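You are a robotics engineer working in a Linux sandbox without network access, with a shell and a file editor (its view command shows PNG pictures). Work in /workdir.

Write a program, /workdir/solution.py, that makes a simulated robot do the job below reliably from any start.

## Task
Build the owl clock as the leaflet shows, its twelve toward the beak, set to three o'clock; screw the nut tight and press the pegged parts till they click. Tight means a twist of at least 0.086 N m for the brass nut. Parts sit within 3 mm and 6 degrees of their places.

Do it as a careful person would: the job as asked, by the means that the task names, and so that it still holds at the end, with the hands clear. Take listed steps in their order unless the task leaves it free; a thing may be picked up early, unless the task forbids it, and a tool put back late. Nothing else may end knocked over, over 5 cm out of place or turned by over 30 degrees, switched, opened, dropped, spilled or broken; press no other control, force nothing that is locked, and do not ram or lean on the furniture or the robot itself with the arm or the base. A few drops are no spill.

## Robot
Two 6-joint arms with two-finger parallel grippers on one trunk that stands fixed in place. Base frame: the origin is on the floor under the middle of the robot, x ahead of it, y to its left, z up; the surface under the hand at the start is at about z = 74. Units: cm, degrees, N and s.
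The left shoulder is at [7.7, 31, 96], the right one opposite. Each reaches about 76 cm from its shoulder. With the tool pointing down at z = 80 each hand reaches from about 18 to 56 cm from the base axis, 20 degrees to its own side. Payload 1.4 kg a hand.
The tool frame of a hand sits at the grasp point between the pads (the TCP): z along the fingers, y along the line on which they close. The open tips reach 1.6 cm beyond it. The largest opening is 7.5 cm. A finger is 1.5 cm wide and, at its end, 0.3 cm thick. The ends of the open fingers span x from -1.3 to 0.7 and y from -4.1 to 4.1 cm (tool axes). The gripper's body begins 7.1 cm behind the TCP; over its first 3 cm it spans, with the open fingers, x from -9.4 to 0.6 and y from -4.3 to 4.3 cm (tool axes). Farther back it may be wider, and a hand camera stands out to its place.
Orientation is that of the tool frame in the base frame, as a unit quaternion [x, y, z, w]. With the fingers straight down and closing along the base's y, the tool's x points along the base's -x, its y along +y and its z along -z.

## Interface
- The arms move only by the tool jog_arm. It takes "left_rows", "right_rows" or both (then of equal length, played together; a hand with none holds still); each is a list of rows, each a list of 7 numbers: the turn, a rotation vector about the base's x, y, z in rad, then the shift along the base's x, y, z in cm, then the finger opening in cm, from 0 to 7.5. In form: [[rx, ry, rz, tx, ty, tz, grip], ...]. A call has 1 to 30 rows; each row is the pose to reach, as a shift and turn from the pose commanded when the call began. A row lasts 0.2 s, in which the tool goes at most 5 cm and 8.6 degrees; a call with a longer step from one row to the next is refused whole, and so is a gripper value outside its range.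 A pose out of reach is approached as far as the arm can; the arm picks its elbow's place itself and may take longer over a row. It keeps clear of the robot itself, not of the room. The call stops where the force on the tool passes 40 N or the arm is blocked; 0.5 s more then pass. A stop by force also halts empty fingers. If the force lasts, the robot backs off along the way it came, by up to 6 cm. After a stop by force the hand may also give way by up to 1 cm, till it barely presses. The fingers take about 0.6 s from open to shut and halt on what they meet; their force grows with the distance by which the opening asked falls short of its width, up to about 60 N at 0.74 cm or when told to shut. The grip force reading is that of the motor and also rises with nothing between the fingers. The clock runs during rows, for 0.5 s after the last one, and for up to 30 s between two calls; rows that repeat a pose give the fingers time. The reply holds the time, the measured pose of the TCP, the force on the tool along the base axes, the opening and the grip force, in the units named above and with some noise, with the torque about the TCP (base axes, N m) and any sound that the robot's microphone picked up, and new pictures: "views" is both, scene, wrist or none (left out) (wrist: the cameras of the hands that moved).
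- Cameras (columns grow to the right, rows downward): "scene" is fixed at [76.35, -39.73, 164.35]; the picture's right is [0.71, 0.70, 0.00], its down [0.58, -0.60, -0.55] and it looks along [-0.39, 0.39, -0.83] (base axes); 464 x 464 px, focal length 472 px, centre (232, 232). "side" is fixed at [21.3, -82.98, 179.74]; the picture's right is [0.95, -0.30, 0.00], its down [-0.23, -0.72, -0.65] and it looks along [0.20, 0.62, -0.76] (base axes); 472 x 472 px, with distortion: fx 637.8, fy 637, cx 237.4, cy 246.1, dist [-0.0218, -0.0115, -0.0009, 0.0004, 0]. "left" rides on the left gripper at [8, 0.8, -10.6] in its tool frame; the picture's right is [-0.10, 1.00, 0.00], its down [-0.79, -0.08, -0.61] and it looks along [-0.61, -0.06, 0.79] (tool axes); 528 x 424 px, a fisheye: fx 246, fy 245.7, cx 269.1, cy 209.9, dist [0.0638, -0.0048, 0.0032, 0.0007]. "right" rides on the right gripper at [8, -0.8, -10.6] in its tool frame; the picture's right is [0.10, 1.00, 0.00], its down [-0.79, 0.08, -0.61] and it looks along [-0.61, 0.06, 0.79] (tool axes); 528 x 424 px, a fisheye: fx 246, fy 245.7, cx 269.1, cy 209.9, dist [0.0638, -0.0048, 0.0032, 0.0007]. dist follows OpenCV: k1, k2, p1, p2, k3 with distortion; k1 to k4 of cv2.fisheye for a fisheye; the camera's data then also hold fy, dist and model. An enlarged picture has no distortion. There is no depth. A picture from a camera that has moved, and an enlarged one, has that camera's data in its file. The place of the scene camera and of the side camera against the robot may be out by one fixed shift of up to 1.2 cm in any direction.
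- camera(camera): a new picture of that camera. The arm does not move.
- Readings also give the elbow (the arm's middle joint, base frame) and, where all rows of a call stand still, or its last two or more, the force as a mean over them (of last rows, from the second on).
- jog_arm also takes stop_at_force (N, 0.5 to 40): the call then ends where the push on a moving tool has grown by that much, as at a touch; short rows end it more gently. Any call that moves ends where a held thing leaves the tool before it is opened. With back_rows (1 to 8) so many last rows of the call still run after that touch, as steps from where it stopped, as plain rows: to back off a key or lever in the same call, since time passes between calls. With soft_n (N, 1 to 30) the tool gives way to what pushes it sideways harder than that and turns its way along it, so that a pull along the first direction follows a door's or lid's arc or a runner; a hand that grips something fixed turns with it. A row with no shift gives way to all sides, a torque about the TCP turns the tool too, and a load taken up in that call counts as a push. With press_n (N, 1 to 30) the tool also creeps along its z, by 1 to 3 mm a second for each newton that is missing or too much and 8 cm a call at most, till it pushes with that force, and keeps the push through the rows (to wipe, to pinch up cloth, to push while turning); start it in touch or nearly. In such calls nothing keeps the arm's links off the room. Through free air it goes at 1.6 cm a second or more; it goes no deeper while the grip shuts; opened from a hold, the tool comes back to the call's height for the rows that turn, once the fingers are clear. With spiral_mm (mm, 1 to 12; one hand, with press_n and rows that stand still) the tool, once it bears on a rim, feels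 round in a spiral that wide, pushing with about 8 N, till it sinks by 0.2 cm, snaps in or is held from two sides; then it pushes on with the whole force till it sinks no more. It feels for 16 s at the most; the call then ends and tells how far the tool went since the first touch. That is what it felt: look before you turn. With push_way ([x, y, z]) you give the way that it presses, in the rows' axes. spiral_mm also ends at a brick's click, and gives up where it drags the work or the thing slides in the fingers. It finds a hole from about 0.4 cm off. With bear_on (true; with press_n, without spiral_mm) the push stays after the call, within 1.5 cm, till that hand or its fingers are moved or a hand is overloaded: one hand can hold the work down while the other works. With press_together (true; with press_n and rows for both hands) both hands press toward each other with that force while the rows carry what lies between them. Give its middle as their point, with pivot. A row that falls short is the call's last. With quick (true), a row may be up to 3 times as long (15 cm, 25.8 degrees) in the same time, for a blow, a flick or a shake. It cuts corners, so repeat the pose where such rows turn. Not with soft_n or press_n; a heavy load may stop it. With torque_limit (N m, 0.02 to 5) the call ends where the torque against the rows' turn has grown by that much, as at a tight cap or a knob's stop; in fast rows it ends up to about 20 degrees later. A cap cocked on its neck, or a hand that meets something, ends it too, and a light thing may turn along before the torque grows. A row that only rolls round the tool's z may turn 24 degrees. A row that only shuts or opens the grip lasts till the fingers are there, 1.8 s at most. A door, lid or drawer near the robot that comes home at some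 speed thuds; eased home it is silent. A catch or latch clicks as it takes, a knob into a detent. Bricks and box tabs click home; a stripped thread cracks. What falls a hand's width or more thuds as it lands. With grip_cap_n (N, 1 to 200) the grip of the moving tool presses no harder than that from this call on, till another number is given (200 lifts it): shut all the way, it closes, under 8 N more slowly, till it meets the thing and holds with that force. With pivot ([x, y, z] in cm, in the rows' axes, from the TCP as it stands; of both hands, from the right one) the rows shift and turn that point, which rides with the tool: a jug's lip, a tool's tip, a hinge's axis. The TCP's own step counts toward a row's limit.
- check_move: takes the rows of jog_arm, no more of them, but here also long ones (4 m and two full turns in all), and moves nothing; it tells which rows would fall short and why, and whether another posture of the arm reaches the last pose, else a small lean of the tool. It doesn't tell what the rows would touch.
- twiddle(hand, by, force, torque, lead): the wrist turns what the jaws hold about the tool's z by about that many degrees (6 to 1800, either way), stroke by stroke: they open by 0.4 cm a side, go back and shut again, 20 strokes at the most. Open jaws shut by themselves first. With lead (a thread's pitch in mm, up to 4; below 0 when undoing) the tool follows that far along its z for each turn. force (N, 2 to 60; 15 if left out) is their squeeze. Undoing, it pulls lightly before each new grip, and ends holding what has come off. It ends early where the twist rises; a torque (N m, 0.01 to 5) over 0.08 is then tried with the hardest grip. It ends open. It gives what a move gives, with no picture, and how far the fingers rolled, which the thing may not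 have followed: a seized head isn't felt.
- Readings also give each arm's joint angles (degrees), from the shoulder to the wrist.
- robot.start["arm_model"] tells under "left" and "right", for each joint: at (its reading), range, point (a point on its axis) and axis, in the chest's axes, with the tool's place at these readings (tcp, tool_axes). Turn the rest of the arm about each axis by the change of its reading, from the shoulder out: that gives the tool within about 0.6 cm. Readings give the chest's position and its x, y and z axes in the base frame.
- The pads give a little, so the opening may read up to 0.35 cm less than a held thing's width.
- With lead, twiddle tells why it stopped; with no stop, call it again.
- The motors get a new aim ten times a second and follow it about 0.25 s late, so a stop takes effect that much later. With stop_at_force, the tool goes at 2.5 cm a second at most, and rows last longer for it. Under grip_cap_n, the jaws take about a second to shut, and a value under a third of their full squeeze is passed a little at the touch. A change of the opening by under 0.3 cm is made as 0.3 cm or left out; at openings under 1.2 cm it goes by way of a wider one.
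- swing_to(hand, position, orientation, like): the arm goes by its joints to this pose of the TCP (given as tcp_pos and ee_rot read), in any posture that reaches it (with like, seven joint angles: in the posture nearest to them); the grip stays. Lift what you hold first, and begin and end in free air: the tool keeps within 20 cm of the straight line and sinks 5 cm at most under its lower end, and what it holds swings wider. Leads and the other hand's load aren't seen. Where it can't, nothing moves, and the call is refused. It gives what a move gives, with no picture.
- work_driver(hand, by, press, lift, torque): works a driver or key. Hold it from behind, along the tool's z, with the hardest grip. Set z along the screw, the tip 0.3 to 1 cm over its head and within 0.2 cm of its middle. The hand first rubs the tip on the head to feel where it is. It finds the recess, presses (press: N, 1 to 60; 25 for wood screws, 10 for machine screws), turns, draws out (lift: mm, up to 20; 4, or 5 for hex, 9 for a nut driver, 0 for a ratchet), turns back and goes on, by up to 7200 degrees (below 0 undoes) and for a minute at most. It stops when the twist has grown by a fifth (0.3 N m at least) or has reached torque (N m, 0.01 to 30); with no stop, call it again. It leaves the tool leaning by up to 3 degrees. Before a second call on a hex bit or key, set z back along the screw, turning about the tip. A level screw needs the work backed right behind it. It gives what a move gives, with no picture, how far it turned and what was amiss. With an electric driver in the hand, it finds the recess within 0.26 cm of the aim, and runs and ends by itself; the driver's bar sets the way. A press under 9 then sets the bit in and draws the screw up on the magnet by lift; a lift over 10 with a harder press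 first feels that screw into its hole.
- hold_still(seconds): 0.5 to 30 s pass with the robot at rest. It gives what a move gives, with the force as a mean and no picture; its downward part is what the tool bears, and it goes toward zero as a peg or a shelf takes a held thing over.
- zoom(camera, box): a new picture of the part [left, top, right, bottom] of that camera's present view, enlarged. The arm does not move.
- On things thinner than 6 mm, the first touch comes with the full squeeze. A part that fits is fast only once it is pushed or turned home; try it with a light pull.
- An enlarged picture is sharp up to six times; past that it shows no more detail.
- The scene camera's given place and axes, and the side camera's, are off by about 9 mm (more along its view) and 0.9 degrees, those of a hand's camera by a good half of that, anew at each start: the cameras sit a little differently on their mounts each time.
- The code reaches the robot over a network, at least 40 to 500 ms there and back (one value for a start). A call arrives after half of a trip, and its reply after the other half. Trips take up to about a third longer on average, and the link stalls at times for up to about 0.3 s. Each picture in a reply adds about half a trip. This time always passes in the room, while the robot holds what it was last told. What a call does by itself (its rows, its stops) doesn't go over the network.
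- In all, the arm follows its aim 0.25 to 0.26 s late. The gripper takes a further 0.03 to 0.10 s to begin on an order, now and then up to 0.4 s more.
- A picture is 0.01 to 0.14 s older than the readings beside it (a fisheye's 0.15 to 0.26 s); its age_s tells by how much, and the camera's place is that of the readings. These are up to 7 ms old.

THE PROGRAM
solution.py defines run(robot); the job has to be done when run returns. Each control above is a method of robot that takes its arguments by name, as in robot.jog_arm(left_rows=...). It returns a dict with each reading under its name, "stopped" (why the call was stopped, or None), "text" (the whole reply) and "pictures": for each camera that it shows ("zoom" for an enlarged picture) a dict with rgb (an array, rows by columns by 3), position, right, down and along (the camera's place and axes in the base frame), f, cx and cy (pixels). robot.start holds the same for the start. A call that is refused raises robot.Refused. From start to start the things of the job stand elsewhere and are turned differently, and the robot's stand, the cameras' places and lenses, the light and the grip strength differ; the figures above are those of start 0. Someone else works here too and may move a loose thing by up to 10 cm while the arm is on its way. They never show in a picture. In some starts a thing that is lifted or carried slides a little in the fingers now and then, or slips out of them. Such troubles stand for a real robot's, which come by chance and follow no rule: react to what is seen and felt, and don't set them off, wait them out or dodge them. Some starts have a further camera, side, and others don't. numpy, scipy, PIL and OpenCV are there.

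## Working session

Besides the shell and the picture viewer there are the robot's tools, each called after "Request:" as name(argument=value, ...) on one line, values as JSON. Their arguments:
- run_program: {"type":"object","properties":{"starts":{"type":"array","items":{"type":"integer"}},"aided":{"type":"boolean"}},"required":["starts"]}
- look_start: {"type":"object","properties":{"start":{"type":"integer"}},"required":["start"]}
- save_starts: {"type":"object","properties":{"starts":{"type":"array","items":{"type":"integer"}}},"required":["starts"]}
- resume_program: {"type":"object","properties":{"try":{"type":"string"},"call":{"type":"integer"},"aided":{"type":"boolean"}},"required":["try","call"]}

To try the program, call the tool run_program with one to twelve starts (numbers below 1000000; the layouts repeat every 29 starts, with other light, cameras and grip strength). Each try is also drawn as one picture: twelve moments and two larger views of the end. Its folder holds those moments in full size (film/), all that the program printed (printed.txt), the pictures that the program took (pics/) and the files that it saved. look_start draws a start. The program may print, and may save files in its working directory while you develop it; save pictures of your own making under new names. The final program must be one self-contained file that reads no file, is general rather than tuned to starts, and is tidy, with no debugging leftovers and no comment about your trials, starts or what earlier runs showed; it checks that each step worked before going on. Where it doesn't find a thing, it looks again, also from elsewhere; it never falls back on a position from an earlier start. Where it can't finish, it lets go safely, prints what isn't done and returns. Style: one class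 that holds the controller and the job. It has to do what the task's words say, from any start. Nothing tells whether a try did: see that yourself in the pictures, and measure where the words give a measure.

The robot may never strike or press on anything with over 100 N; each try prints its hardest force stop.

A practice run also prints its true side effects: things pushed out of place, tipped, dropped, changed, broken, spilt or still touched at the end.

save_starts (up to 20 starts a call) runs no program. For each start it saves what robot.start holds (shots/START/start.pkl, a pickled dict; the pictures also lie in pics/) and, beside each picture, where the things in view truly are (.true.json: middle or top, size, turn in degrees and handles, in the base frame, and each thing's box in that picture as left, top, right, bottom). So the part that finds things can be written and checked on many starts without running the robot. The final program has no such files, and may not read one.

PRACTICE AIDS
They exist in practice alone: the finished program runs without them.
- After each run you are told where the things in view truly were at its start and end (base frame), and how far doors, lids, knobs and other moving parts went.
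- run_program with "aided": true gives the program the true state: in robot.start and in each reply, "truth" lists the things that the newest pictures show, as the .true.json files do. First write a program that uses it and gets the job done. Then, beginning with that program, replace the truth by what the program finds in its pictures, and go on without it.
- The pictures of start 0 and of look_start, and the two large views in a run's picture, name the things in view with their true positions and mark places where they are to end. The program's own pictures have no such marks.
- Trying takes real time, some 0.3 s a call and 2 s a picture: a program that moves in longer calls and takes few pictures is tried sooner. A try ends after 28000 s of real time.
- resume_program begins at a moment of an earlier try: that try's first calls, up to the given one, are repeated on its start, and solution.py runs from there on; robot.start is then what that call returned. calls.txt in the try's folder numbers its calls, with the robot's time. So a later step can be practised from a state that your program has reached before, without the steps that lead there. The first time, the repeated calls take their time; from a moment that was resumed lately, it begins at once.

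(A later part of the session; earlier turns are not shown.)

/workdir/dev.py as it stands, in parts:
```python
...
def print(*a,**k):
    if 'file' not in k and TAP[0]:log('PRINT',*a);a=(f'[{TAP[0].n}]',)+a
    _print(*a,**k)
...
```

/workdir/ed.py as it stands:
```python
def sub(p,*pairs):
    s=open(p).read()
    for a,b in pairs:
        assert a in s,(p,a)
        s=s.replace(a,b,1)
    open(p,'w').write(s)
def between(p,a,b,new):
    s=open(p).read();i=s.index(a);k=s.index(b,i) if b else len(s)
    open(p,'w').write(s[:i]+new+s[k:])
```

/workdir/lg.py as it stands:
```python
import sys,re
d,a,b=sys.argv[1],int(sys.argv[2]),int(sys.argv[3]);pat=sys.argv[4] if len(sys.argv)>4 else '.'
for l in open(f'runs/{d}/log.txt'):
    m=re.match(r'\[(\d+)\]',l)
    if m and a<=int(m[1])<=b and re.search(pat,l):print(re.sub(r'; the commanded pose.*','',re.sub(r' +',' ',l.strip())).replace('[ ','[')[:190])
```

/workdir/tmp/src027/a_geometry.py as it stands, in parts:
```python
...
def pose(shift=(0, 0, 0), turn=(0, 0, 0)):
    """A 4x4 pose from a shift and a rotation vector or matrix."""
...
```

```bash
cd /workdir; grep -nE "force|blocked|stopped" runs/028_start11/log.txt | sed -E 's/ +/ /g' | cut -c1-230 | head; python3 lg.py 028_start11 300 470 | grep -v -E "CHECK|DONE" | cut -c1-150 | head -60
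```

```text
337:[669] jog_arm stopped in row 16 (right hand): the force on the tool passed its limit at 40 N (the readings are from after the stop); the commanded pose is now the measured one | stopped in row 16 (right hand): the force on the
338:[671] jog_arm stopped in row 10 (right hand): the arm was blocked (hand on something outside); the commanded pose is now the measured one | stopped in row 10 (right hand): the arm was blocked (hand on something outside); the c
339:[673] jog_arm stopped in row 10 (right hand): the arm was blocked (hand on something outside); the commanded pose is now the measured one | stopped in row 10 (right hand): the arm was blocked (hand on something outside); the c
340:[674] jog_arm stopped in row 10 (right hand): the arm was blocked (hand on something outside); the commanded pose is now the measured one | stopped in row 10 (right hand): the arm was blocked (hand on something outside); the c
341:[675] jog_arm stopped in row 10 (right hand): the arm was blocked (hand on something outside); the commanded pose is now the measured one | stopped in row 10 (right hand): the arm was blocked (hand on something outside); the c
342:[676] jog_arm stopped in row 10 (right hand): the arm was blocked (hand on something outside); the commanded pose is now the measured one | stopped in row 10 (right hand): the arm was blocked (hand on something outside); the c
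343:[677] jog_arm stopped in row 10 (right hand): the arm was blocked (hand on something outside); the commanded pose is now the measured one | stopped in row 10 (right hand): the arm was blocked (hand on something outside); the c
344:[678] jog_arm stopped in row 10 (right hand): the arm was blocked (hand on something outside); the commanded pose is now the measured one | stopped in row 10 (right hand): the arm was blocked (hand on something outside); the c
345:[679] jog_arm stopped in row 7 (right hand): the arm was blocked (hand on something outside); the commanded pose is now the measured one | stopped in row 7 (right hand): the arm was blocked (hand on something outside); the com
346:[680] jog_arm stopped in row 7 (right hand): the arm was blocked (hand on something outside); the commanded pose is now the measured one | stopped in row 7 (right hand): the arm was blocked (hand on something outside); the com
[301] lifted [-0.12 -0. 0.08 -0.15 -0.09 -0.33] [-0.11 0. 0.12 -0.04 -0.99 -0.33] 0.65
[309] dip eye 0 1 [0.05 -0.01] 0.73 0.73
[310] slid [-0.03 -0.07 0.01]
[315] seat eye 1.0 [0.02 -0.01 0.09 -0.04 -0.2 -0. ] -0.08 [([3.6, 11.45, 1.2, -169.0], 0)]
[315] plan eye right 45.0 8.83 [69.37 -39.37 0. ] [38. -10. 0.]
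[324] gripped at [0.05 0.03 0.03 -0.02 0.17 0. ] gap 5.09 5.2
[327] PRINT Trying again: the eye has slid in the fingers.
[334] plan eye right 0.0 6.94 [54.14 -33.87 0.06] [38. -10. 0.]
[340] gripped at [-0.03 -0.07 -0.03 0.42 -0.02 0.03] gap 4.9 5.2
[343] lifted [-0.01 -0.08 0.12 -0.07 0.12 0.01] [-0.02 -0.07 0.11 -0.15 0.48 0.01] 0.77
[350] plan eye left 16.0 3.46 [38.01 -9.86 0.11] False
[359] gripped at [0.01 -0.02 0.1 0.07 -0.06 0.18] gap 5.09 5.2
[362] lifted [-0.04 0. 0.07 0.04 0.07 0.09] [-0.03 -0. 0.06 0.03 -0.14 0.09] 0.8
[380] dip eye 0 11 [-0.26 0.06] 0.41 0.41
[381] slid [0.38 -0.2 -1.24]
[382] slid [0.41 -0.13 -1.2 ]
[383] slid [0.37 -0.23 -1.19]
[384] slid [0.44 -0.12 -0.84]
[385] slid [0.33 -0.19 -0.84]
[386] slid [0.3 -0.08 -0.82]
[390] surprise board 55.47 [-0.13 -0.33 0.14 -0.17 0.05 0.07]
[391] seat eye 0.2 [-0.01 -0.01 -0.4 0. -0.28 -0. ] 0.81 [([3.6, 11.45, 1.2, -169.0], 0), ([-3.7, 11.15, 0.8, -132.0], 33)]
[394] seat eye 0.39 [-0.05 -0.04 -0.99 0.21 -0.72 -0. ] 0.81 [([3.6, 11.45, 1.2, -169.0], 0), ([-3.7, 11.15, 0.8, -132.0], 33)]
[397] seat eye 0.31 [-0.02 0.03 -0.93 -0.13 -0.47 0. ] 0.81 [([3.6, 11.45, 1.2, -169.0], 0), ([-3.7, 11.15, 0.8, -132.0], 33)]
[397] PRINT Trying again: the eye is not on its peg.
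[400] blob [57.39 7.85] 31.1 True eye 1.0 False [55.79 8.69 76.48 -10.34 -29.98 0. ]
[400] plan eye left 16.0 3.4 [55.81 8.69 2.95] False
[407] gripped at [0.12 0.15 -0.08 -0.33 0.97 0.05] gap 5.09 5.2
[410] lifted [0. 0. 0. 0.11 -0.7 -0.12] [-0. 0.01 -0. 0.2 -0.31 -0.12] 0.62
[419] dip eye 0 2 [0.02 -0.03] 1.07 1.07
[420] slid [0.01 0.01 -0.11]
[425] seat eye 1.0 [0.04 0.02 -0.02 -0. -0.02 0. ] 0.04 [([3.6, 11.45, 1.2, -169.0], 0), ([-3.6, 11.45, 1.2, -161.0], 0)]
[425] plan pupil right 24.0 7.01 [36.9 -21.23 0. ] False
[426] jog_arm None | left hand out of reach, approached as far as the arm can: row 4 (row 4: the arm can't take that pose from this posture; short by 
[433] gripped at [-0.09 0. 0.18 -0.15 -0.03 0.05] gap 2.27 2.39
[436] lifted [-0.24 -0. 0.11 -0.22 0.13 -0.15] [-0.24 0. 0.1 -0.18 0.94 -0.15] 0.86
[437] jog_arm None | right hand out of reach, approached as far as the arm can: row 18 (row 18: the arm would meet the other arm; short by 0.3 cm and 
[440] jog_arm None | right hand out of reach, approached as far as the arm can: row 1 (row 1: the arm would meet the other arm; short by 1.8 cm and 3.
[441] surprise board 41.97 [-0.23 -0.09 0.05 0.11 0.12 0.23]
[443] jog_arm None | right hand out of reach, approached as far as the arm can: row 1 (row 1: the arm would meet the other arm; short by 2.9 cm and 4.
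[444] jog_arm None | right hand out of reach, approached as far as the arm can: row 1 (row 1: the arm would meet the other arm; short by 2.9 cm and 4.
[445] jog_arm None | right hand out of reach, approached as far as the arm can: row 1 (row 1: the arm would meet the other arm; short by 2.8 cm and 4.
[446] jog_arm None | right hand out of reach, approached as far as the arm can: row 1 (row 1: the arm would meet the other arm; short by 3.1 cm and 4.
[447] jog_arm None | right hand out of reach, approached as far as the arm can: row 1 (row 1: the arm would meet the other arm; short by 2.9 cm and 4.
[448] jog_arm None | right hand out of reach, approached as far as the arm can: row 1 (row 1: the arm would meet the other arm; short by 2.8 cm and 4.
[449] jog_arm None | right hand out of reach, approached as far as the arm can: row 1 (row 1: the arm would meet the other arm; short by 2.8 cm and 4.
[450] jog_arm None | right hand out of reach, approached as far as the arm can: row 1 (row 1: the arm would meet the other arm; short by 2.9 cm and 4.
[451] jog_arm None | right hand out of reach, approached as far as the arm can: row 1 (row 1: the arm would meet the other arm; short by 2.8 cm and 4.
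[452] jog_arm None | right hand out of reach, approached as far as the arm can: row 1 (row 1: the arm would meet the other arm; short by 2.7 cm and 4.
[453] jog_arm None | right hand out of reach, approached as far as the arm can: row 1 (row 1: the arm would meet the other arm; short by 2.6 cm and 4.
[454] jog_arm None | right hand out of reach, approached as far as the arm can: row 2 (row 2: the arm would meet the other arm; short by 1.2 cm and 1.
[455] jog_arm None | right hand out of reach, approached as far as the arm can: row 1 (row 1: the arm would meet the other arm; short by 1.2 cm and 1.
[455] dip pupil 0 11 [-1.08 -2.18] -2.75 -2.75
[456] jog_arm None | right hand out of reach, approached as far as the arm can: row 1 (row 1: the arm would meet the other arm; short by 1.9 cm and 3.
[459] jog_arm None | right hand out of reach, approached as far as the arm can: row 1 (row 1: the arm would meet the other arm; short by 2.7 cm and 4.
[460] jog_arm None | right hand out of reach, approached as far as the arm can: row 1 (row 1: the arm would meet the other arm; short by 2.5 cm and 4.
[461] jog_arm None | right hand out of reach, approached as far as the arm can: row 1 (row 1: the arm would meet the other arm; short by 2.4 cm and 4.
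[462] jog_arm None | right hand out of reach, approached as far as the arm can: row 1 (row 1: the arm would meet the other arm; short by 2.5 cm and 4.
[463] jog_arm None | right hand out of reach, approached as far as the arm can: row 1 (row 1: the arm would meet the other arm; short by 2.7 cm and 4.
[464] jog_arm None | right hand out of reach, approached as far as the arm can: row 1 (row 1: the arm would meet the other arm; short by 2.6 cm and 4.
```

```bash
cd /workdir && python3 - <<'E'
from ed import *
sub('lg.py',("print(re.sub(r'; the commanded pose.*','',re.sub(r' +',' ',l.strip())).replace('[ ','[')[:190])","""
        s=re.sub(r'; the commanded pose.*','',re.sub(r' +',' ',l.strip())).replace('[ ','[').replace('hand out of reach, approached as far as the arm can','OOR')
        s=re.sub(r'\\[\\(\\[.*','',s) if ' seat ' not in s else re.sub(r'\\[\\(\\[.*\\), \\(','(',s)
        key=re.sub(r'[\\d.-]+','',s)
        if key!=last or 'jog_arm' not in s:print(s[:170])
        last=key"""),("for l in open","last=None\nfor l in open"))
E
grep "^\[426\]" runs/028_start11/log.txt | cut -c1-420; python3 lg.py 028_start11 625 700 | grep -v -E "CHECK|DONE"|head -24; python3 lg.py 028_start11 326 340;  grep -E "^\[(36[3-9]|37[0-9])\]" runs/028_start11/notes.txt | sed -E 's/ +/ /g' | cut -c1-120; ls runs/028_start11/film
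```

```text
[426]     jog_arm None | left hand out of reach, approached as far as the arm can: row 4 (row 4: the arm can't take that pose from this posture; short by 1.0 cm and 0.0 degrees)
[625] jog_arm None | right OOR: row 1 (row 1: the arm would meet the other arm; short by 3.7 cm and 2.0 degrees)
[631] dip pupil 11 11 [0.52 -1.73] -2.51 -2.51
[631] PRINT Trying again: the pupil does not find its peg.
[633] jog_arm None | right OOR: row 1 (row 1: the arm would meet the other arm; short by 2.5 cm and 4.0 degrees)
[639] PRINT Trying again: the pupil is not where it was laid down.
[641] jog_arm None | right OOR: row 2 (row 2: the arm would meet the other arm; short by 1.0 cm and 1.0 degrees)
[643] blob [49.81 -4.83] 2.4 True hour 0.19 True [52.51 -3.47 74.03 -0.21 0.08 125.61]
[645] jog_arm None | right OOR: row 1 (row 1: the arm would meet the other arm; short by 2.1 cm and 2.0 degrees)
[646] surprise board 31.71 [0.17 0.06 -0.09 -0.05 -0.1 -0.21]
[647] blob [49.44 -5.15] 2.6 True hour 0.17 True [52.63 -3.55 73.98 -0.14 0.09 124.02]
[648] jog_arm None | right OOR: row 1 (row 1: the arm would meet the other arm; short by 4.3 cm and 4.0 degrees)
[650] blob [49.42 -5.16] 2.6 True hour 0.18 True [52.63 -3.54 73.96 -0.14 0.11 123.92]
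[651] jog_arm None | right OOR: row 3 (row 3: the arm would meet the other arm; short by 0.8 cm and 1.0 degrees)
[655] surprise board 43.81 [0.09 0.17 -0.08 0.02 -0.04 -0.1 ]
[657] jog_arm None | right OOR: row 1 (row 1: the arm would meet the other arm; short by 3.3 cm and 4.0 degrees)
[666] blob [56.19 -4.48] 2.3 True pupil 0.83 False [55.4 -2.23 75.14 17.31 -12.11 0. ]
[666] plan pupil right 32.0 7.88 [65.63 -17.02 -0. ] False
[669] jog_arm stopped in row 16 (right hand): the force on the tool passed its limit at 40 N (the readings are from after the stop)
[671] jog_arm stopped in row 10 (right hand): the arm was blocked (hand on something outside)
[681] gripped at [14.69 22.65 -8.93 -14.24 40.71 -2.48] gap 0.0 2.39
[682] PRINT Trying again: the fingers have missed the pupil.
[682] plan pupil right 32.0 8.13 [65.66 -17.04 0. ] False
[684] jog_arm stopped in row 19 (right hand): the force on the tool passed its limit at 110 N (the readings are from after the stop)
[686] jog_arm stopped in row 12 (right hand): the arm was blocked (hand on something outside)
[327] PRINT Trying again: the eye has slid in the fingers.
[334] plan eye right 0.0 6.94 [54.14 -33.87 0.06] [38. -10. 0.]
[340] gripped at [-0.03 -0.07 -0.03 0.42 -0.02 0.03] gap 4.9 5.2
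[365] look [0.63, None] [ 0.01 0. 0.05 -0.01 -0.92 -0. ]
[366] approach [ 0.15 -0.37 0.86 -0.12 -0.09 -0.07] [0.22 0.08]
[368] look [0.65, None] [ 0.03 0. 0.08 -0.06 -2.77 -0. ]
[369] approach [ 0.18 1.48 -3.9 1.79 -0.21 -0.03] [-0.26 0.35]
[370] approach [ 0.18 -0.21 -0.59 0.5 -0.21 0.1 ] [-0.05 0.28]
[371] approach [ 0.14 2.15 -5.39 2.65 0.1 0.1 ] [-0.3 0.25]
[372] approach [-0.07 1.88 -4.17 1.94 -0. 0. ] [-0.37 0.09]
[373] approach [-0.05 1.21 -3.39 1.18 0.19 0.1 ] [-0.5 0.12]
[374] approach [-0.04 1.51 -4.39 1.87 0.29 -0.09] [-0.47 0.07]
[375] approach [-0.12 -0.31 -0.7 0.17 -0.11 -0.09] [-0.32 0.04]
[376] approach [-0.05 -0.69 -0.19 0.17 -0.01 -0.09] [-0.2 0.03]
[377] approach [-0.14 0.85 -1.85 0.81 -0.01 -0.19] [-0.34 -0.01]
[378] approach [-0.18 0.03 -0.3 0.33 0. -0.09] [-0.21 -0.1 ]
[379] approach [ 0.05 -0.2 -0.5 0.17 0.09 0.01] [-0.23 0.13]
00_0s.png
01_44s.png
02_99s.png
03_152s.png
04_212s.png
05_310s.png
06_479s.png
07_667s.png
08_823s.png
09_961s.png
10_1187s.png
11_1316s.png
```

View /workdir/runs/028_start11/film.png

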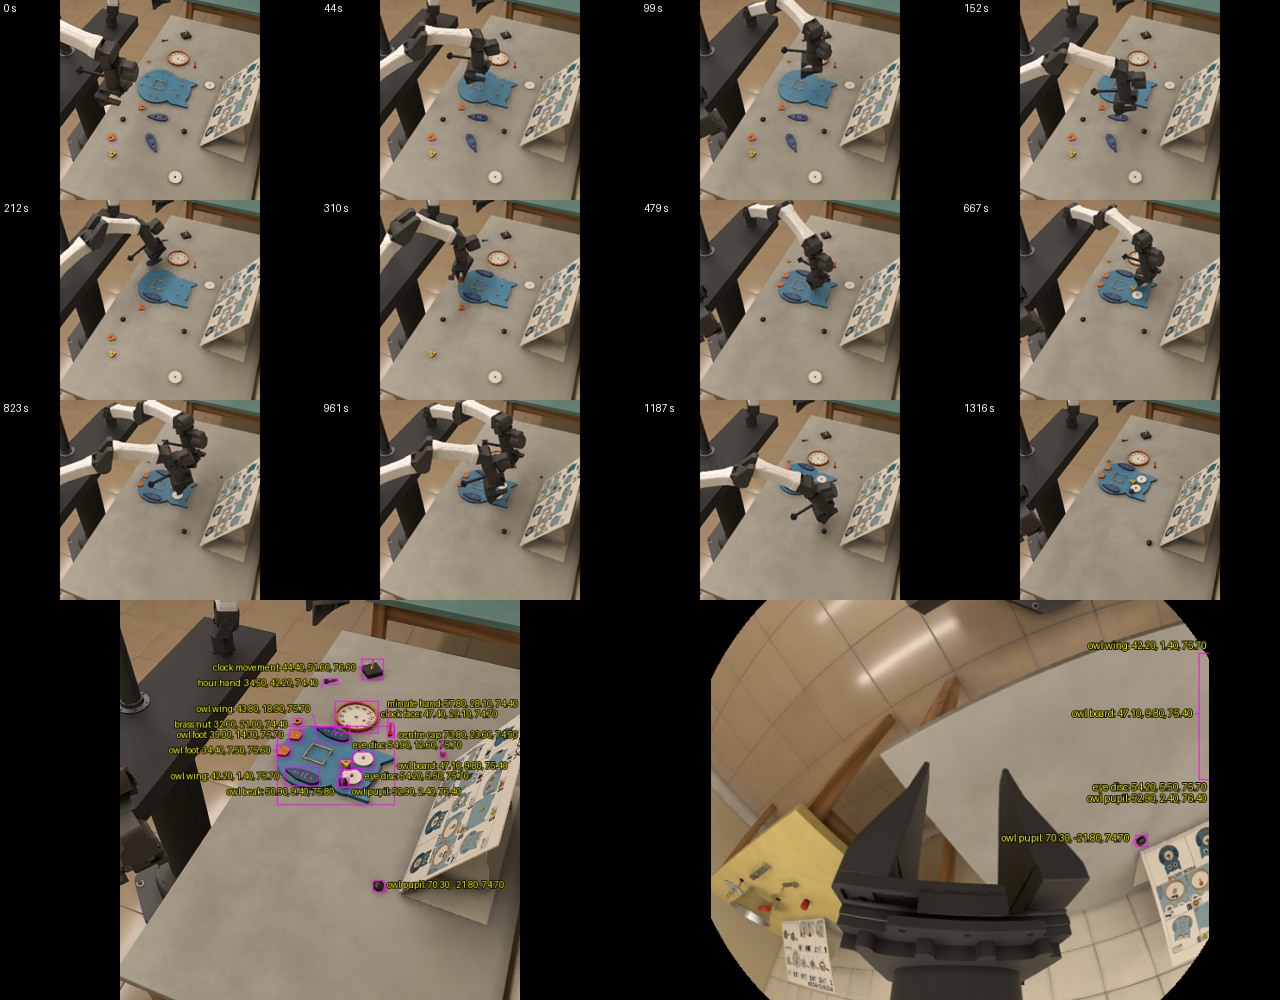

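```bash
cd /workdir && ls && wc -l src/*.py && cat dev.py devsol.py
```

```text
__pycache__
dev.py
devsol.py
dips.py
ds.py
ed.py
exp.py
hov.py
kin.py
lay.py
lg.py
log.txt
m1.py
m10.py
m11.py
m12.py
m13.py
m14.py
m15.py
m2.py
m3.py
m4.py
m5.py
m6.py
m7.py
m8.py
m9.py
mont.py
pics
runs
same.py
shapes.py
shots
solution.py
src
start0
t1.py
t10.py
t2.py
t3.py
t4.py
t5.py
t5b.py
t6.py
t7.py
t8.py
t9.py
t9b.py
t9c.py
tmp
vis.py
   123 src/a_geometry.py
   129 src/b_models.py
   328 src/c_pictures.py
    72 src/c_task.py
   381 src/d_controller.py
   282 src/e_planning.py
   150 src/f_finding.py
   369 src/g_handling.py
   109 src/h_job.py
  1943 total
"""development wrapper: concatenates src/*.py, logs calls and fits"""
import re,glob,os,pickle,sys,time
import numpy as np
from PIL import Image
np.set_printoptions(precision=3,suppress=True,linewidth=170)
def source(): return ''.join(open(f).read() for f in sorted(glob.glob('/workdir/src/*.py')))
import linecache
_s=source();linecache.cache['owl']=(len(_s),None,_s.splitlines(True),'owl')
exec(compile(_s,'owl','exec'),globals())
NAMES={'owl wing':'wing','owl foot':'foot','owl beak':'beak','eye disc':'eye','owl pupil':'pupil','clock movement':'movement','clock face':'face','brass nut':'nut','centre cap':'cap','hour hand':'hour','minute hand':'minute','owl board':'board'}
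MID=dict(wing=-.8,foot=-.35,beak=-.5,movement=.7,hour=1.38,minute=2.17,board=3.95)
def truepose(t):
    k=NAMES[t['name']];return flat(t['centre'][0],t['centre'][1],t['foot_top_z'][0],(t['yaw']-(90 if k=='hour' else 0))*DEG)@flat(0,-MID.get(k,0))
def six(T): return np.r_[T[:3,3],turn_of(T)/DEG].round(2)
def drawfit(picture,fit,crop=True,size=400):
    im=picture['rgb'].copy();u=project(picture,apply(fit.pose,fit.edges.points));k=1.
    if crop and len(u):
        c=(u.max(0)+u.min(0))/2;s=max(40,np.ptp(u,axis=0).max()/2*1.25+10);k=size/(2*s)
        im=cv2.warpAffine(im,np.array([[k,0,-(c[0]-s)*k+(k-1)/2],[0,k,-(c[1]-s)*k+(k-1)/2]]),(size,size),flags=cv2.INTER_CUBIC);u=(u-c+s)*k
    for p,g in zip(u,fit.good):cv2.circle(im,(int(p[0]),int(p[1])),1,(0,255,0) if g else (255,0,255),-1)
    return im
class Tap:
    """counts calls; keeps last truth"""
    def __init__(s,r):s._r=r;s.start=r.start;s.Refused=r.Refused;s.n=0;s.truth=r.start.get('truth');s.log=[]
    def __getattr__(s,name):
        def f(**k):
            r=getattr(s._r,name)(**k);s.n+=1
            if r.get('truth'):s.truth=r['truth']
            odd=[l for l in r.get('text','').splitlines() if not re.match(r'(time_s|(left|right)_[a-z_ ]+|stops so far|chest \w+):|(left|right) joints allow',l)]
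            if name in('zoom','camera'):odd=[l for l in odd if 'heard' in l]
            if odd or r.get('stopped'):log('   ',name,r.get('stopped'),'|',' / '.join(odd)[:400])
            s.log.append((name,k,{a:b for a,b in r.items() if a!='pictures'}))
            return r
        return f
    def __getstate__(s):return {}
    def __setstate__(s,d):pass
FITS=[None];SAVE=[True];TAP=[None]
_fit=fit_edges
def fit_edges(picture,model,*a,**k):
    f=_fit(picture,model,*a,**k);FITS[0]=f
    if SAVE[0] and TAP[0]:
        kind=next((n for n,m in MODELS.items() if m is model),'shaft' if model is SHAFT_ABOVE_FACE else 'fingers');os.makedirs('fits',exist_ok=True)
        Image.fromarray(drawfit(picture,f)).save(f'fits/{TAP[0].n:04d}_{kind}.jpg',quality=88)
        if f.score<.6:pickle.dump(({x:y for x,y in picture.items() if x!='smooth'},kind,a,k),open(f'fits/{TAP[0].n:04d}_{kind}.pkl','wb'))
    return f
def tap(robot):TAP[0]=Tap(robot);return TAP[0]
def checkpoint(job,name):
    d={k:v for k,v in vars(job).items() if k not in('robot','reply')};pickle.dump((d,job.robot.start,job.robot.n),open(name+'.pkl','wb'));log('CHECKPOINT',name)
def restore(cls,robot,path):
    d,start,n=pickle.load(open(path,'rb'));job=cls.__new__(cls);vars(job).update(d);job.robot=tap(robot);job.reply=robot.start;job.robot.start=start;job.robot.n=n
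    for t in job.things:t.model=SHAFT_ABOVE_FACE if t.kind=='movement' and job.named('face')[0].done else MODELS[t.kind]
    return job
def log(*a):
    with open('log.txt','a') as f:print(f'[{TAP[0].n if TAP[0] else 0}]',*[np.round(x,2) if isinstance(x,(np.ndarray,float,np.floating)) else x for x in a],file=f if TAP[0] else None)
def rel(j,kind):
    "true pose of the named things in the true board frame"
    T=[t for t in j.robot.truth or [] if t['name']=='owl board']
    if not T:return None
    B=inverse(truepose(T[0]));return [(six(B@truepose(t))[[0,1,2,5]].tolist(),t['tilt']) for t in j.robot.truth if NAMES[t['name']]==kind and np.linalg.norm((B@truepose(t))[:2,3])<13]
def force(j,arm):return np.array(j.reply.get(arm.hand+'_mean force') or j.reply[arm.hand+'_contact_force'])
UNITS=np.array([1,1,1,DEG,DEG,DEG])
def note(*a):
    with open('notes.txt','a') as f:print(f'[{TAP[0].n if TAP[0] else 0}]',*[np.round(x,2) if isinstance(x,(np.ndarray,float,np.floating)) else x for x in a],file=f)

_print=print
def print(*a,**k):
    if 'file' not in k and TAP[0]:log('PRINT',*a);a=(f'[{TAP[0].n}]',)+a
    _print(*a,**k)
def instrument(j):
    "checkpoints and comparisons with the truth"
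    C=OwlClockBuilder;install,survey=C.install,C.survey
    def s(j):
        survey(j);T=j.robot.start.get('truth')
        if T:
            out=[]
            for t in j.things:
                P=min((truepose(x) for x in T if NAMES[x['name']]==t.kind),key=lambda P:np.linalg.norm((P-j.place(t))[:2,3]),default=None)
                if P is not None:out.append(f"{t.kind}:{np.linalg.norm((P-j.place(t))[:2,3]):.1f}/{0 if t.kind in ROUND else wrap(yaw_of(P)-yaw_of(j.place(t)))/DEG:.0f}")
            log('SURVEY',*out)
        checkpoint(j,'survey')
    def i(j,job):
        n=next(k for k,x in enumerate(j.steps) if x is job)
        if job.part and job.part.done:return
        install(j,job);log('DONE',n,job.kind,rel(j,job.kind));checkpoint(j,f'step{n}')
    C.install,C.survey=i,s
def final(j):
    if j.robot.start.get('truth'):
        j.robot.camera(camera='scene');print('END',{k:[x[0][2:] for x in rel(j,k) or []] for k in LOOKS})
import sys
sys.path.insert(0,'/workdir')
from dev import *
def run(robot):
    j=OwlClockBuilder(tap(robot));instrument(j);j.build();final(j)
```

```bash
cd /workdir && cat src/a_geometry.py src/b_models.py src/c_task.py
```

```text
"""Builds the owl clock with two soft arms, guided by the hand cameras.

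Every thing has a small model made of convex solids. Fitting a model's edges to a picture gives
its pose; a Kalman filter joins these fits into the places of the things and the errors of the
arms. Units: cm, rad and N, unless a name says degrees.
"""
import itertools
from types import SimpleNamespace as Record

import cv2
import numpy as np
from scipy.spatial import ConvexHull
from scipy.spatial.transform import Rotation

DEG = np.pi / 180
TABLE = 74.0
HANDS = ('left', 'right')


# ------------------------------------------------------------------ poses

def unit(v):
    return v / (np.linalg.norm(v, axis=-1, keepdims=True) + 1e-12)


def wrap(angle):
    return (angle + np.pi) % (2 * np.pi) - np.pi


def pose(shift=(0, 0, 0), turn=(0, 0, 0)):
    """A 4x4 pose from a shift and a rotation vector or matrix."""
    turn = np.asarray(turn, float)
    T = np.eye(4)
    T[:3, :3] = turn if turn.ndim == 2 else cv2.Rodrigues(turn)[0]
    T[:3, 3] = shift
    return T


def spin(axis, angle):
    """Poses that turn about the x (0), y (1) or z (2) axis; the angle may be an array."""
    i, j = (axis + 1) % 3, (axis + 2) % 3
    T = np.zeros(np.shape(angle) + (4, 4)) + np.eye(4)
    T[..., i, i] = T[..., j, j] = np.cos(angle)
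    T[..., j, i] = np.sin(angle)
    T[..., i, j] = -T[..., j, i]
    return T


def flat(x=0., y=0., z=0., yaw=0.):
    T = spin(2, yaw)
    T[:3, 3] = x, y, z
    return T


def inverse(T):
    return pose(-T[:3, :3].T @ T[:3, 3], T[:3, :3].T)


def apply(T, points):
    return np.asarray(points, float) @ T[:3, :3].T + T[:3, 3]


def turn_of(R):
    return Rotation.from_matrix(R[:3, :3]).as_rotvec()


def yaw_of(T):
    return np.arctan2(T[1, 0], T[0, 0])


def nudge(T, step):
    """T moved by a shift and a turn given in its own axes."""
    return T @ pose(step[:3], step[3:])


def step_between(A, B):
    """The step with which nudge takes A to B."""
    D = inverse(A) @ B
    return np.r_[D[:3, 3], turn_of(D)]


def raised(T, height):
    return flat(z=height) @ T


# ------------------------------------------------------------------ the arm's geometry

DOWN = np.diag([-1., 1, -1, 1])
SHOULDER_OFFSET, UPPER_ARM, FOREARM, ELBOW_BEND, WRIST_LINK = 2.0, 26.4, 25.224, 13.761 * DEG, 7.4
WRIST_IN_TOOL = np.array([-4.4, 0, -16.63])


def forward(shoulder, q):
    """The tool's pose at the joint angles q."""
    pitch = np.cumsum(q[1:4]) - [0, ELBOW_BEND, 0]
    links = np.array([UPPER_ARM, FOREARM, WRIST_LINK])
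    T = spin(1, pitch[2] - np.pi) @ spin(0, q[4] - np.pi / 2) @ spin(2, q[5]) @ DOWN
    T[:3, 3] = [SHOULDER_OFFSET + links @ np.sin(pitch), 0, links @ np.cos(pitch)] - T[:3, :3] @ WRIST_IN_TOOL
    return flat(*shoulder, -q[0]) @ T


def backward(shoulder, T):
    """Joint angles for one tool pose or many, and by how many cm each lies within reach."""
    wrist = T[..., :3, 3] + T[..., :3, :3] @ WRIST_IN_TOOL - shoulder
    q1 = -np.arctan2(wrist[..., 1], wrist[..., 0])
    M = spin(2, q1) @ T @ DOWN
    pitch = np.pi + np.arctan2(M[..., 0, 2], M[..., 2, 2])
    q5 = np.pi / 2 - np.arcsin(np.clip(M[..., 1, 2], -1, 1))
    q6 = np.arctan2(M[..., 1, 0], M[..., 1, 1])
    out = np.hypot(wrist[..., 0], wrist[..., 1]) - SHOULDER_OFFSET - WRIST_LINK * np.sin(pitch)
    up = wrist[..., 2] - WRIST_LINK * np.cos(pitch)
    span = np.hypot(out, up)
    bend = np.arccos(np.clip((span ** 2 - UPPER_ARM ** 2 - FOREARM ** 2) / (2 * UPPER_ARM * FOREARM), -1, .999))
    q2 = np.arctan2(out, up) - np.arctan2(FOREARM * np.sin(bend), UPPER_ARM + FOREARM * np.cos(bend))
    q3 = bend + ELBOW_BEND
    return np.stack([q1, q2, q3, pitch - q2 - q3, q5, q6], -1), UPPER_ARM + FOREARM - span


def upright(x, y, z, yaw=0., lean=0.):
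    """A tool pose pointing down, its fingers leaning forward in the direction yaw."""
    return flat(x, y, z, yaw) @ spin(1, -lean) @ DOWN


# ------------------------------------------------------------------ models of the things

def oval(x, y, a, b=None, n=32):
    t = (np.arange(n) + .5) * 2 * np.pi / n
    k = 2 / (1 + np.cos(np.pi / n))
    return np.c_[x + a * k * np.cos(t), y + (b or a) * k * np.sin(t)]


def circle(radius, n=32):
    return oval(0, 0, radius, n=n)


def box(x, y, a, b=None):
    return np.array([[1, 1], [-1, 1], [-1, -1], [1, -1]]) * [a, b or a] + [x, y]


def mirrored(*outlines):
    half = np.vstack(outlines)
    return np.vstack([half, half * [-1, 1]])


def stack(outline, *levels):
    """The corners of an outline repeated at some heights; a level (z, k) also scales it by k."""
    outline = np.asarray(outline, float)
    middle = (outline.max(0) + outline.min(0)) / 2
    levels = [level if isinstance(level, tuple) else (level, 1.) for level in levels]
    return np.vstack([np.c_[middle + (outline - middle) * k, np.full(len(outline), z)] for z, k in levels])


def solid(tint, corners, lines='outline', pitch=.15, opaque=True):
    """A convex solid with sample points along its edges.

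    lines says which edges show: its 'outline', the rim of its 'top', the mouth of a 'hole', or
    the 'waist' of a recess.
    """
    corners = np.asarray(corners, float)
    hull = ConvexHull(corners)
    normals = hull.equations[:, :3]
    face, corner = np.divmod(np.arange(3 * len(normals)), 3)
    other = hull.neighbors[face, corner]
    sharp = (face < other) & ((normals[face] * normals[other]).sum(1) < .999999)
    face, corner, other = face[sharp], corner[sharp], other[sharp]
    start, end = (corners[hull.simplices[face, (corner + k) % 3]] for k in (1, 2))
    swap = normals[face, 2] > normals[other, 2]
    lower, upper = np.where(swap, other, face), np.where(swap, face, other)
    counts = np.ceil(np.linalg.norm(end - start, axis=1) / pitch).astype(int).clip(1)
    edge = np.repeat(np.arange(len(counts)), counts)
    share = (np.concatenate([np.arange(n) for n in counts]) + .5) / counts[edge]
    planes = np.unique(hull.equations.round(6), axis=0)
    middle = (corners.max(0) + corners.min(0)) / 2
    return Record(tint=tint, lines=lines, corners=corners, planes=planes, middle=middle,
                  opaque=opaque and lines in ('outline', 'top'),
                  radius=np.linalg.norm(corners - middle, axis=1).max(),
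                  points=start[edge] + (end - start)[edge] * share[:, None], along=unit(end - start)[edge],
                  lower=normals[lower][edge], upper=normals[upper][edge])


def middle_of(model):
    corners = np.vstack([body.corners for body in model])[:, :2]
    return (corners.max(0) + corners.min(0)) / 2


def hole(tint, outline, z):
    return solid(tint, stack(outline, z - .01, z), 'hole')


def board_model():
    ear = np.vstack([oval(8.2, 17.96, .43, n=16), [[8.82, 12], [4., 15.4]]])
    plates = oval(0, 0, 11.8, 10.5, 64), oval(0, 11, 9.2, 5.8, 48), ear, ear * [-1, 1]
    model = [solid('blue', stack(outline, 0, 1.2), 'top', .5) for outline in plates]
    walls = [box(0, -2.87, 3.02, .15)]
    pegs = [stack(box(0, 8.3, .34), 1.2, 1.8, (2.1, .8))]
    for side in (-1, 1):
        walls += [box(side * 2.87, 0, .15, 2.72), box(side * 1.97, 2.87, 1.05, .15)]
        pegs += [stack(oval(side * 8.8, y, .28, n=12), 1.2, 1.87, (2.1, .8)) for y in (2.6, -1.2)]
        pegs += [stack(box(side * 3.4, -8.1, .34), 1.2, 1.8, (2.1, .8)),
                 stack(oval(side * 3.6, 11.5, .385, n=12), 1.2, 2.7, (2.9, .8))]
    return (model + [solid('warm', stack(wall, 1.2, 1.83), pitch=.4) for wall in walls]
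            + [solid('warm', peg, pitch=.2) for peg in pegs])


def hand_model(tint, widths, lengths, bore):
    blade = mirrored([[widths[0], .5], [widths[1], lengths[0]], [.02, lengths[1]]])
    return [solid(tint, stack(circle(.787), 0, .74, (.8, .93))), solid(tint, stack(blade, 0, .25)),
            hole('light', circle(bore, 12), .8)]


def gripper_model(gap):
    """The two fingers, in the tool's frame."""
    knee = [[.796, 0, -1.222], [.796, .753, -1.222], [-2.398, 0, -1.222], [-2.398, .376, -1.222]]
    tip = [[.779, .009, 1.47], [.779, .279, 1.47], [-.292, .009, 1.508], [-.292, .279, 1.508], [-1.378, 0, .272]]
    root = [[.6, .2, -7], [.864, 3.106, -7], [-7.473, .396, -7], [-3, 3, -7]]
    return [solid('dark', (np.array(corners) + [0, gap / 2, 0]) * [1, side, 1], pitch=pitch)
            for side in (-1, 1) for corners, pitch in ((tip + knee, .1), (knee + root, .4))]


GRIPPER_BODY = [solid('dark', stack(box(-4.4, 0, 5, 5), -25, -7.1), pitch=9)]

# A part's origin lies under its hole, and its y axis points to the owl's head when it is in place.
MODELS = dict(
    board=board_model(),
    wing=[solid('navy', stack(np.vstack([oval(0, 1.702, 1.794, 2.396), oval(0, -.763, 1.739, 2.871),
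                                         oval(0, -5.406, .288, n=12)]), 0, .9), pitch=.25),
          hole('light', oval(0, 1.9, .336, n=12), .9), hole('light', oval(0, -1.9, .336, n=12), .9)],
    foot=[solid('warm', stack(mirrored(oval(.974, .806, .287, n=12), oval(1.484, -.809, .287, n=12)), 0, .9)),
          *[solid('warm', stack(oval(x, -1.197, .588, n=20), 0, .83)) for x in (-1.246, 0, 1.246)],
          hole('light', box(0, 0, .392), .9)],
    beak=[solid('warm', stack(mirrored(oval(1.187, .705, .178, n=12), oval(0, -1.754, .178, n=12)), 0, 1.2)),
          hole('light', box(0, 0, .392), 1.2)],
    eye=[solid('white', stack(circle(2.6, 48), 0, .9), 'top', .2), hole('white', circle(.426, 16), .9)],
    pupil=[solid('dark', stack(circle(1.193), 0, .92, (1.13, .85), (1.3, .55), (1.4, .1)))],
    movement=[solid('dark', stack(box(0, 0, 2.55), 0, 1.6), pitch=.25),
              solid('white', stack(box(0, 3.25, .77, .7), .3, 1.), 'top'),
              solid('brass', stack(circle(.495, 16), 1.6, 2.66, (2.9, .8)), pitch=.1),
              solid('any', stack(circle(.29, 12), 2.9, 3.65, (3.74, .8)), pitch=.1),
              solid('brass', stack(circle(.176, 12), 3.74, 5.01, (5.2, .6)), pitch=.1)],
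    face=[solid('warm', stack(circle(6.104, 64), 0, 1.23, (1.4, .972)), pitch=.4, opaque=False),
          solid('warm', stack(circle(5.507, 64), .382, 1.259), 'waist', .4),
          solid('red', stack([[0, 3.198], [.573, 2.231], [-.573, 2.231]], .382, .39), 'top', .1, opaque=False),
          hole('white', circle(.548, 16), .382), solid(None, stack(circle(6.), 0, .36), pitch=9)],
    nut=[solid('brass', stack(circle(1.21), (0, .941), .578, (.8, .91)), pitch=.3),
         hole('any', circle(1.1), .8), hole('any', circle(.53, 16), .8)],
    hour=hand_model('dark', (.393, .56), (2.296, 3.474), .299),
    minute=hand_model('red', (.298, .422), (3.784, 4.961), .197),
    cap=[solid('brass', stack(circle(.647), 0, .697, (1.1, .609)), pitch=.1)])
SHAFT_ABOVE_FACE = MODELS['movement'][2:] + [solid(None, stack(circle(3), 1.5, 2.), pitch=9)]
ROUND, POINTERS = ('eye', 'pupil', 'nut', 'cap'), ('hour', 'minute')


# ------------------------------------------------------------------ grasps and places

def grasp_table(kind):
    """Ways to hold a part: the point between the pads, the fingers' heading, the width, the
    heights between which the pads bear, and a cost."""
    def ways(x, y, headings, width, low, high, cost=0.):
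        return [Record(x=x, y=y, heading=h * DEG, width=width, low=low, high=high, cost=cost) for h in headings]

    any_way = range(0, 360, 15)
    if kind == 'board':
        return ways(0, 0, (90, 270), 6.04, 1.35, 1.83) + ways(2, 0, (0,), 6.04, 1.35, 1.83) + ways(-2, 0, (180,), 6.04, 1.35, 1.83)
    if kind == 'wing':
        return ways(0, 0, (90, 270), 3.53, .17, .9)
    if kind == 'foot':
        return ways(0, -.35, (0, 180), 2.88, .17, .85) + ways(0, -1.05, (90, 270), 3.66, .17, .85, 1)
    if kind == 'beak':
        return (ways(0, -.53, (0, 180), 2.81, .2, 1.2, .3) + ways(-.22, .24, (64.3, 244.3), 2.49, .2, 1.2)
                + ways(.22, .24, (115.7, 295.7), 2.49, .2, 1.2))
    if kind == 'movement':
        return ways(0, 0, (90, 270), 5.1, .8, 1.6) + ways(0, 0, any_way, .99, 1.75, 2.7, 3)
    if kind == 'face':
        return [way for h in any_way for side in (-90, 90)
                for way in ways(5.8 * np.cos(h * DEG), 5.8 * np.sin(h * DEG), [h + side], .6, .58, 1.3)]
    if kind in POINTERS:
        return [way for h in any_way for across in [abs(np.cos(h * DEG))]
                for way in (ways(0, 0, [h], 1.57, .17, .75, across) if across < .6 else ways(0, 0, [h], 1.57, .36, .75, 3))]
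    width, high = dict(eye=(5.2, .9), pupil=(2.39, .95), nut=(2.4, .75), cap=(1.29, .75))[kind]
    return ways(0, 0, any_way, width, .17, high)


def tool_on_part(way, lean):
    """The tool's pose in the part's frame, with the pads' bearing patch centred on the grasp point."""
    profile = np.array([[.796, 0, -1.222], [.779, 0, 1.47], [-.292, 0, 1.508], [-1.378, 0, .272]])
    ahead, _, up = apply(upright(0, 0, 0, lean=lean), profile).T
    tip = up.argmin()
    level = up[tip] + .6 * (way.high - way.low)
    middle = (np.interp(level, up[tip::-1], ahead[tip::-1]) + np.interp(level, up[tip:], ahead[tip:])) / 2
    return flat(way.x, way.y, way.low, way.heading) @ upright(-middle, 0, -up[tip], lean=lean)


LEANS = np.array([0, 8, 16, 24, 32, 39, 45, 51]) * DEG
GRASPS = {kind: [Record(**vars(way), lean=lean, tool=tool_on_part(way, lean))
                 for way in grasp_table(kind) for lean in LEANS] for kind in MODELS}


def touch_table(x, y, z, gap):
    """Ways to set the fingertips on a point of a part."""
    ways = [Record(x=x, y=y, heading=heading * DEG, width=gap, low=z, high=z) for heading in range(0, 360, 15)]
    return [Record(**vars(way), lean=lean, tool=tool_on_part(way, lean)) for way in ways for lean in LEANS]


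def step(kind, x, y, z, top, yaw=0.):
    """A part's place on the board, the height of the peg or shaft over which it has to pass, how
    far off it may land, and whether it clicks home."""
    return Record(kind=kind, place=flat(x, y, z, yaw), top=top, part=None, tried=[],
                  clicks=kind not in ('eye', 'face', 'nut'),
                  slack=dict(movement=.2, face=.25, nut=.2, minute=.09, cap=.09).get(kind, .11))


def leaflet_steps():
    return [step('wing', 8.8, .7, 1.2, 2.1), step('wing', -8.8, .7, 1.2, 2.1),
            step('foot', 3.4, -8.1, 1.2, 2.1), step('foot', -3.4, -8.1, 1.2, 2.1),
            step('beak', 0, 8.3, 1.2, 2.1),
            step('eye', 3.6, 11.5, 1.2, 2.9), step('eye', -3.6, 11.5, 1.2, 2.9),
            step('pupil', 3.6, 11.5, 2.1, 2.9), step('pupil', -3.6, 11.5, 2.1, 2.9),
            step('movement', 0, 0, 1.2, 1.83), step('face', 0, 0, 2.8, 6.4), step('nut', 0, 0, 3.2, 6.4),
            step('hour', 0, 0, 4.1, 6.4, -90 * DEG), step('minute', 0, 0, 4.95, 6.4), step('cap', 0, 0, 5.8, 6.4)]


# For a press from above: the height of a part's top, and the opening that straddles its peg or shaft.
TOPS = dict(wing=(.9, 1.2), foot=(.9, 1.), beak=(1.2, 0.), eye=(.9, 2.), pupil=(1.37, 0.), movement=(1.6, 2.4),
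            hour=(.8, .8), minute=(.8, .7), cap=(1.1, 0.))
```

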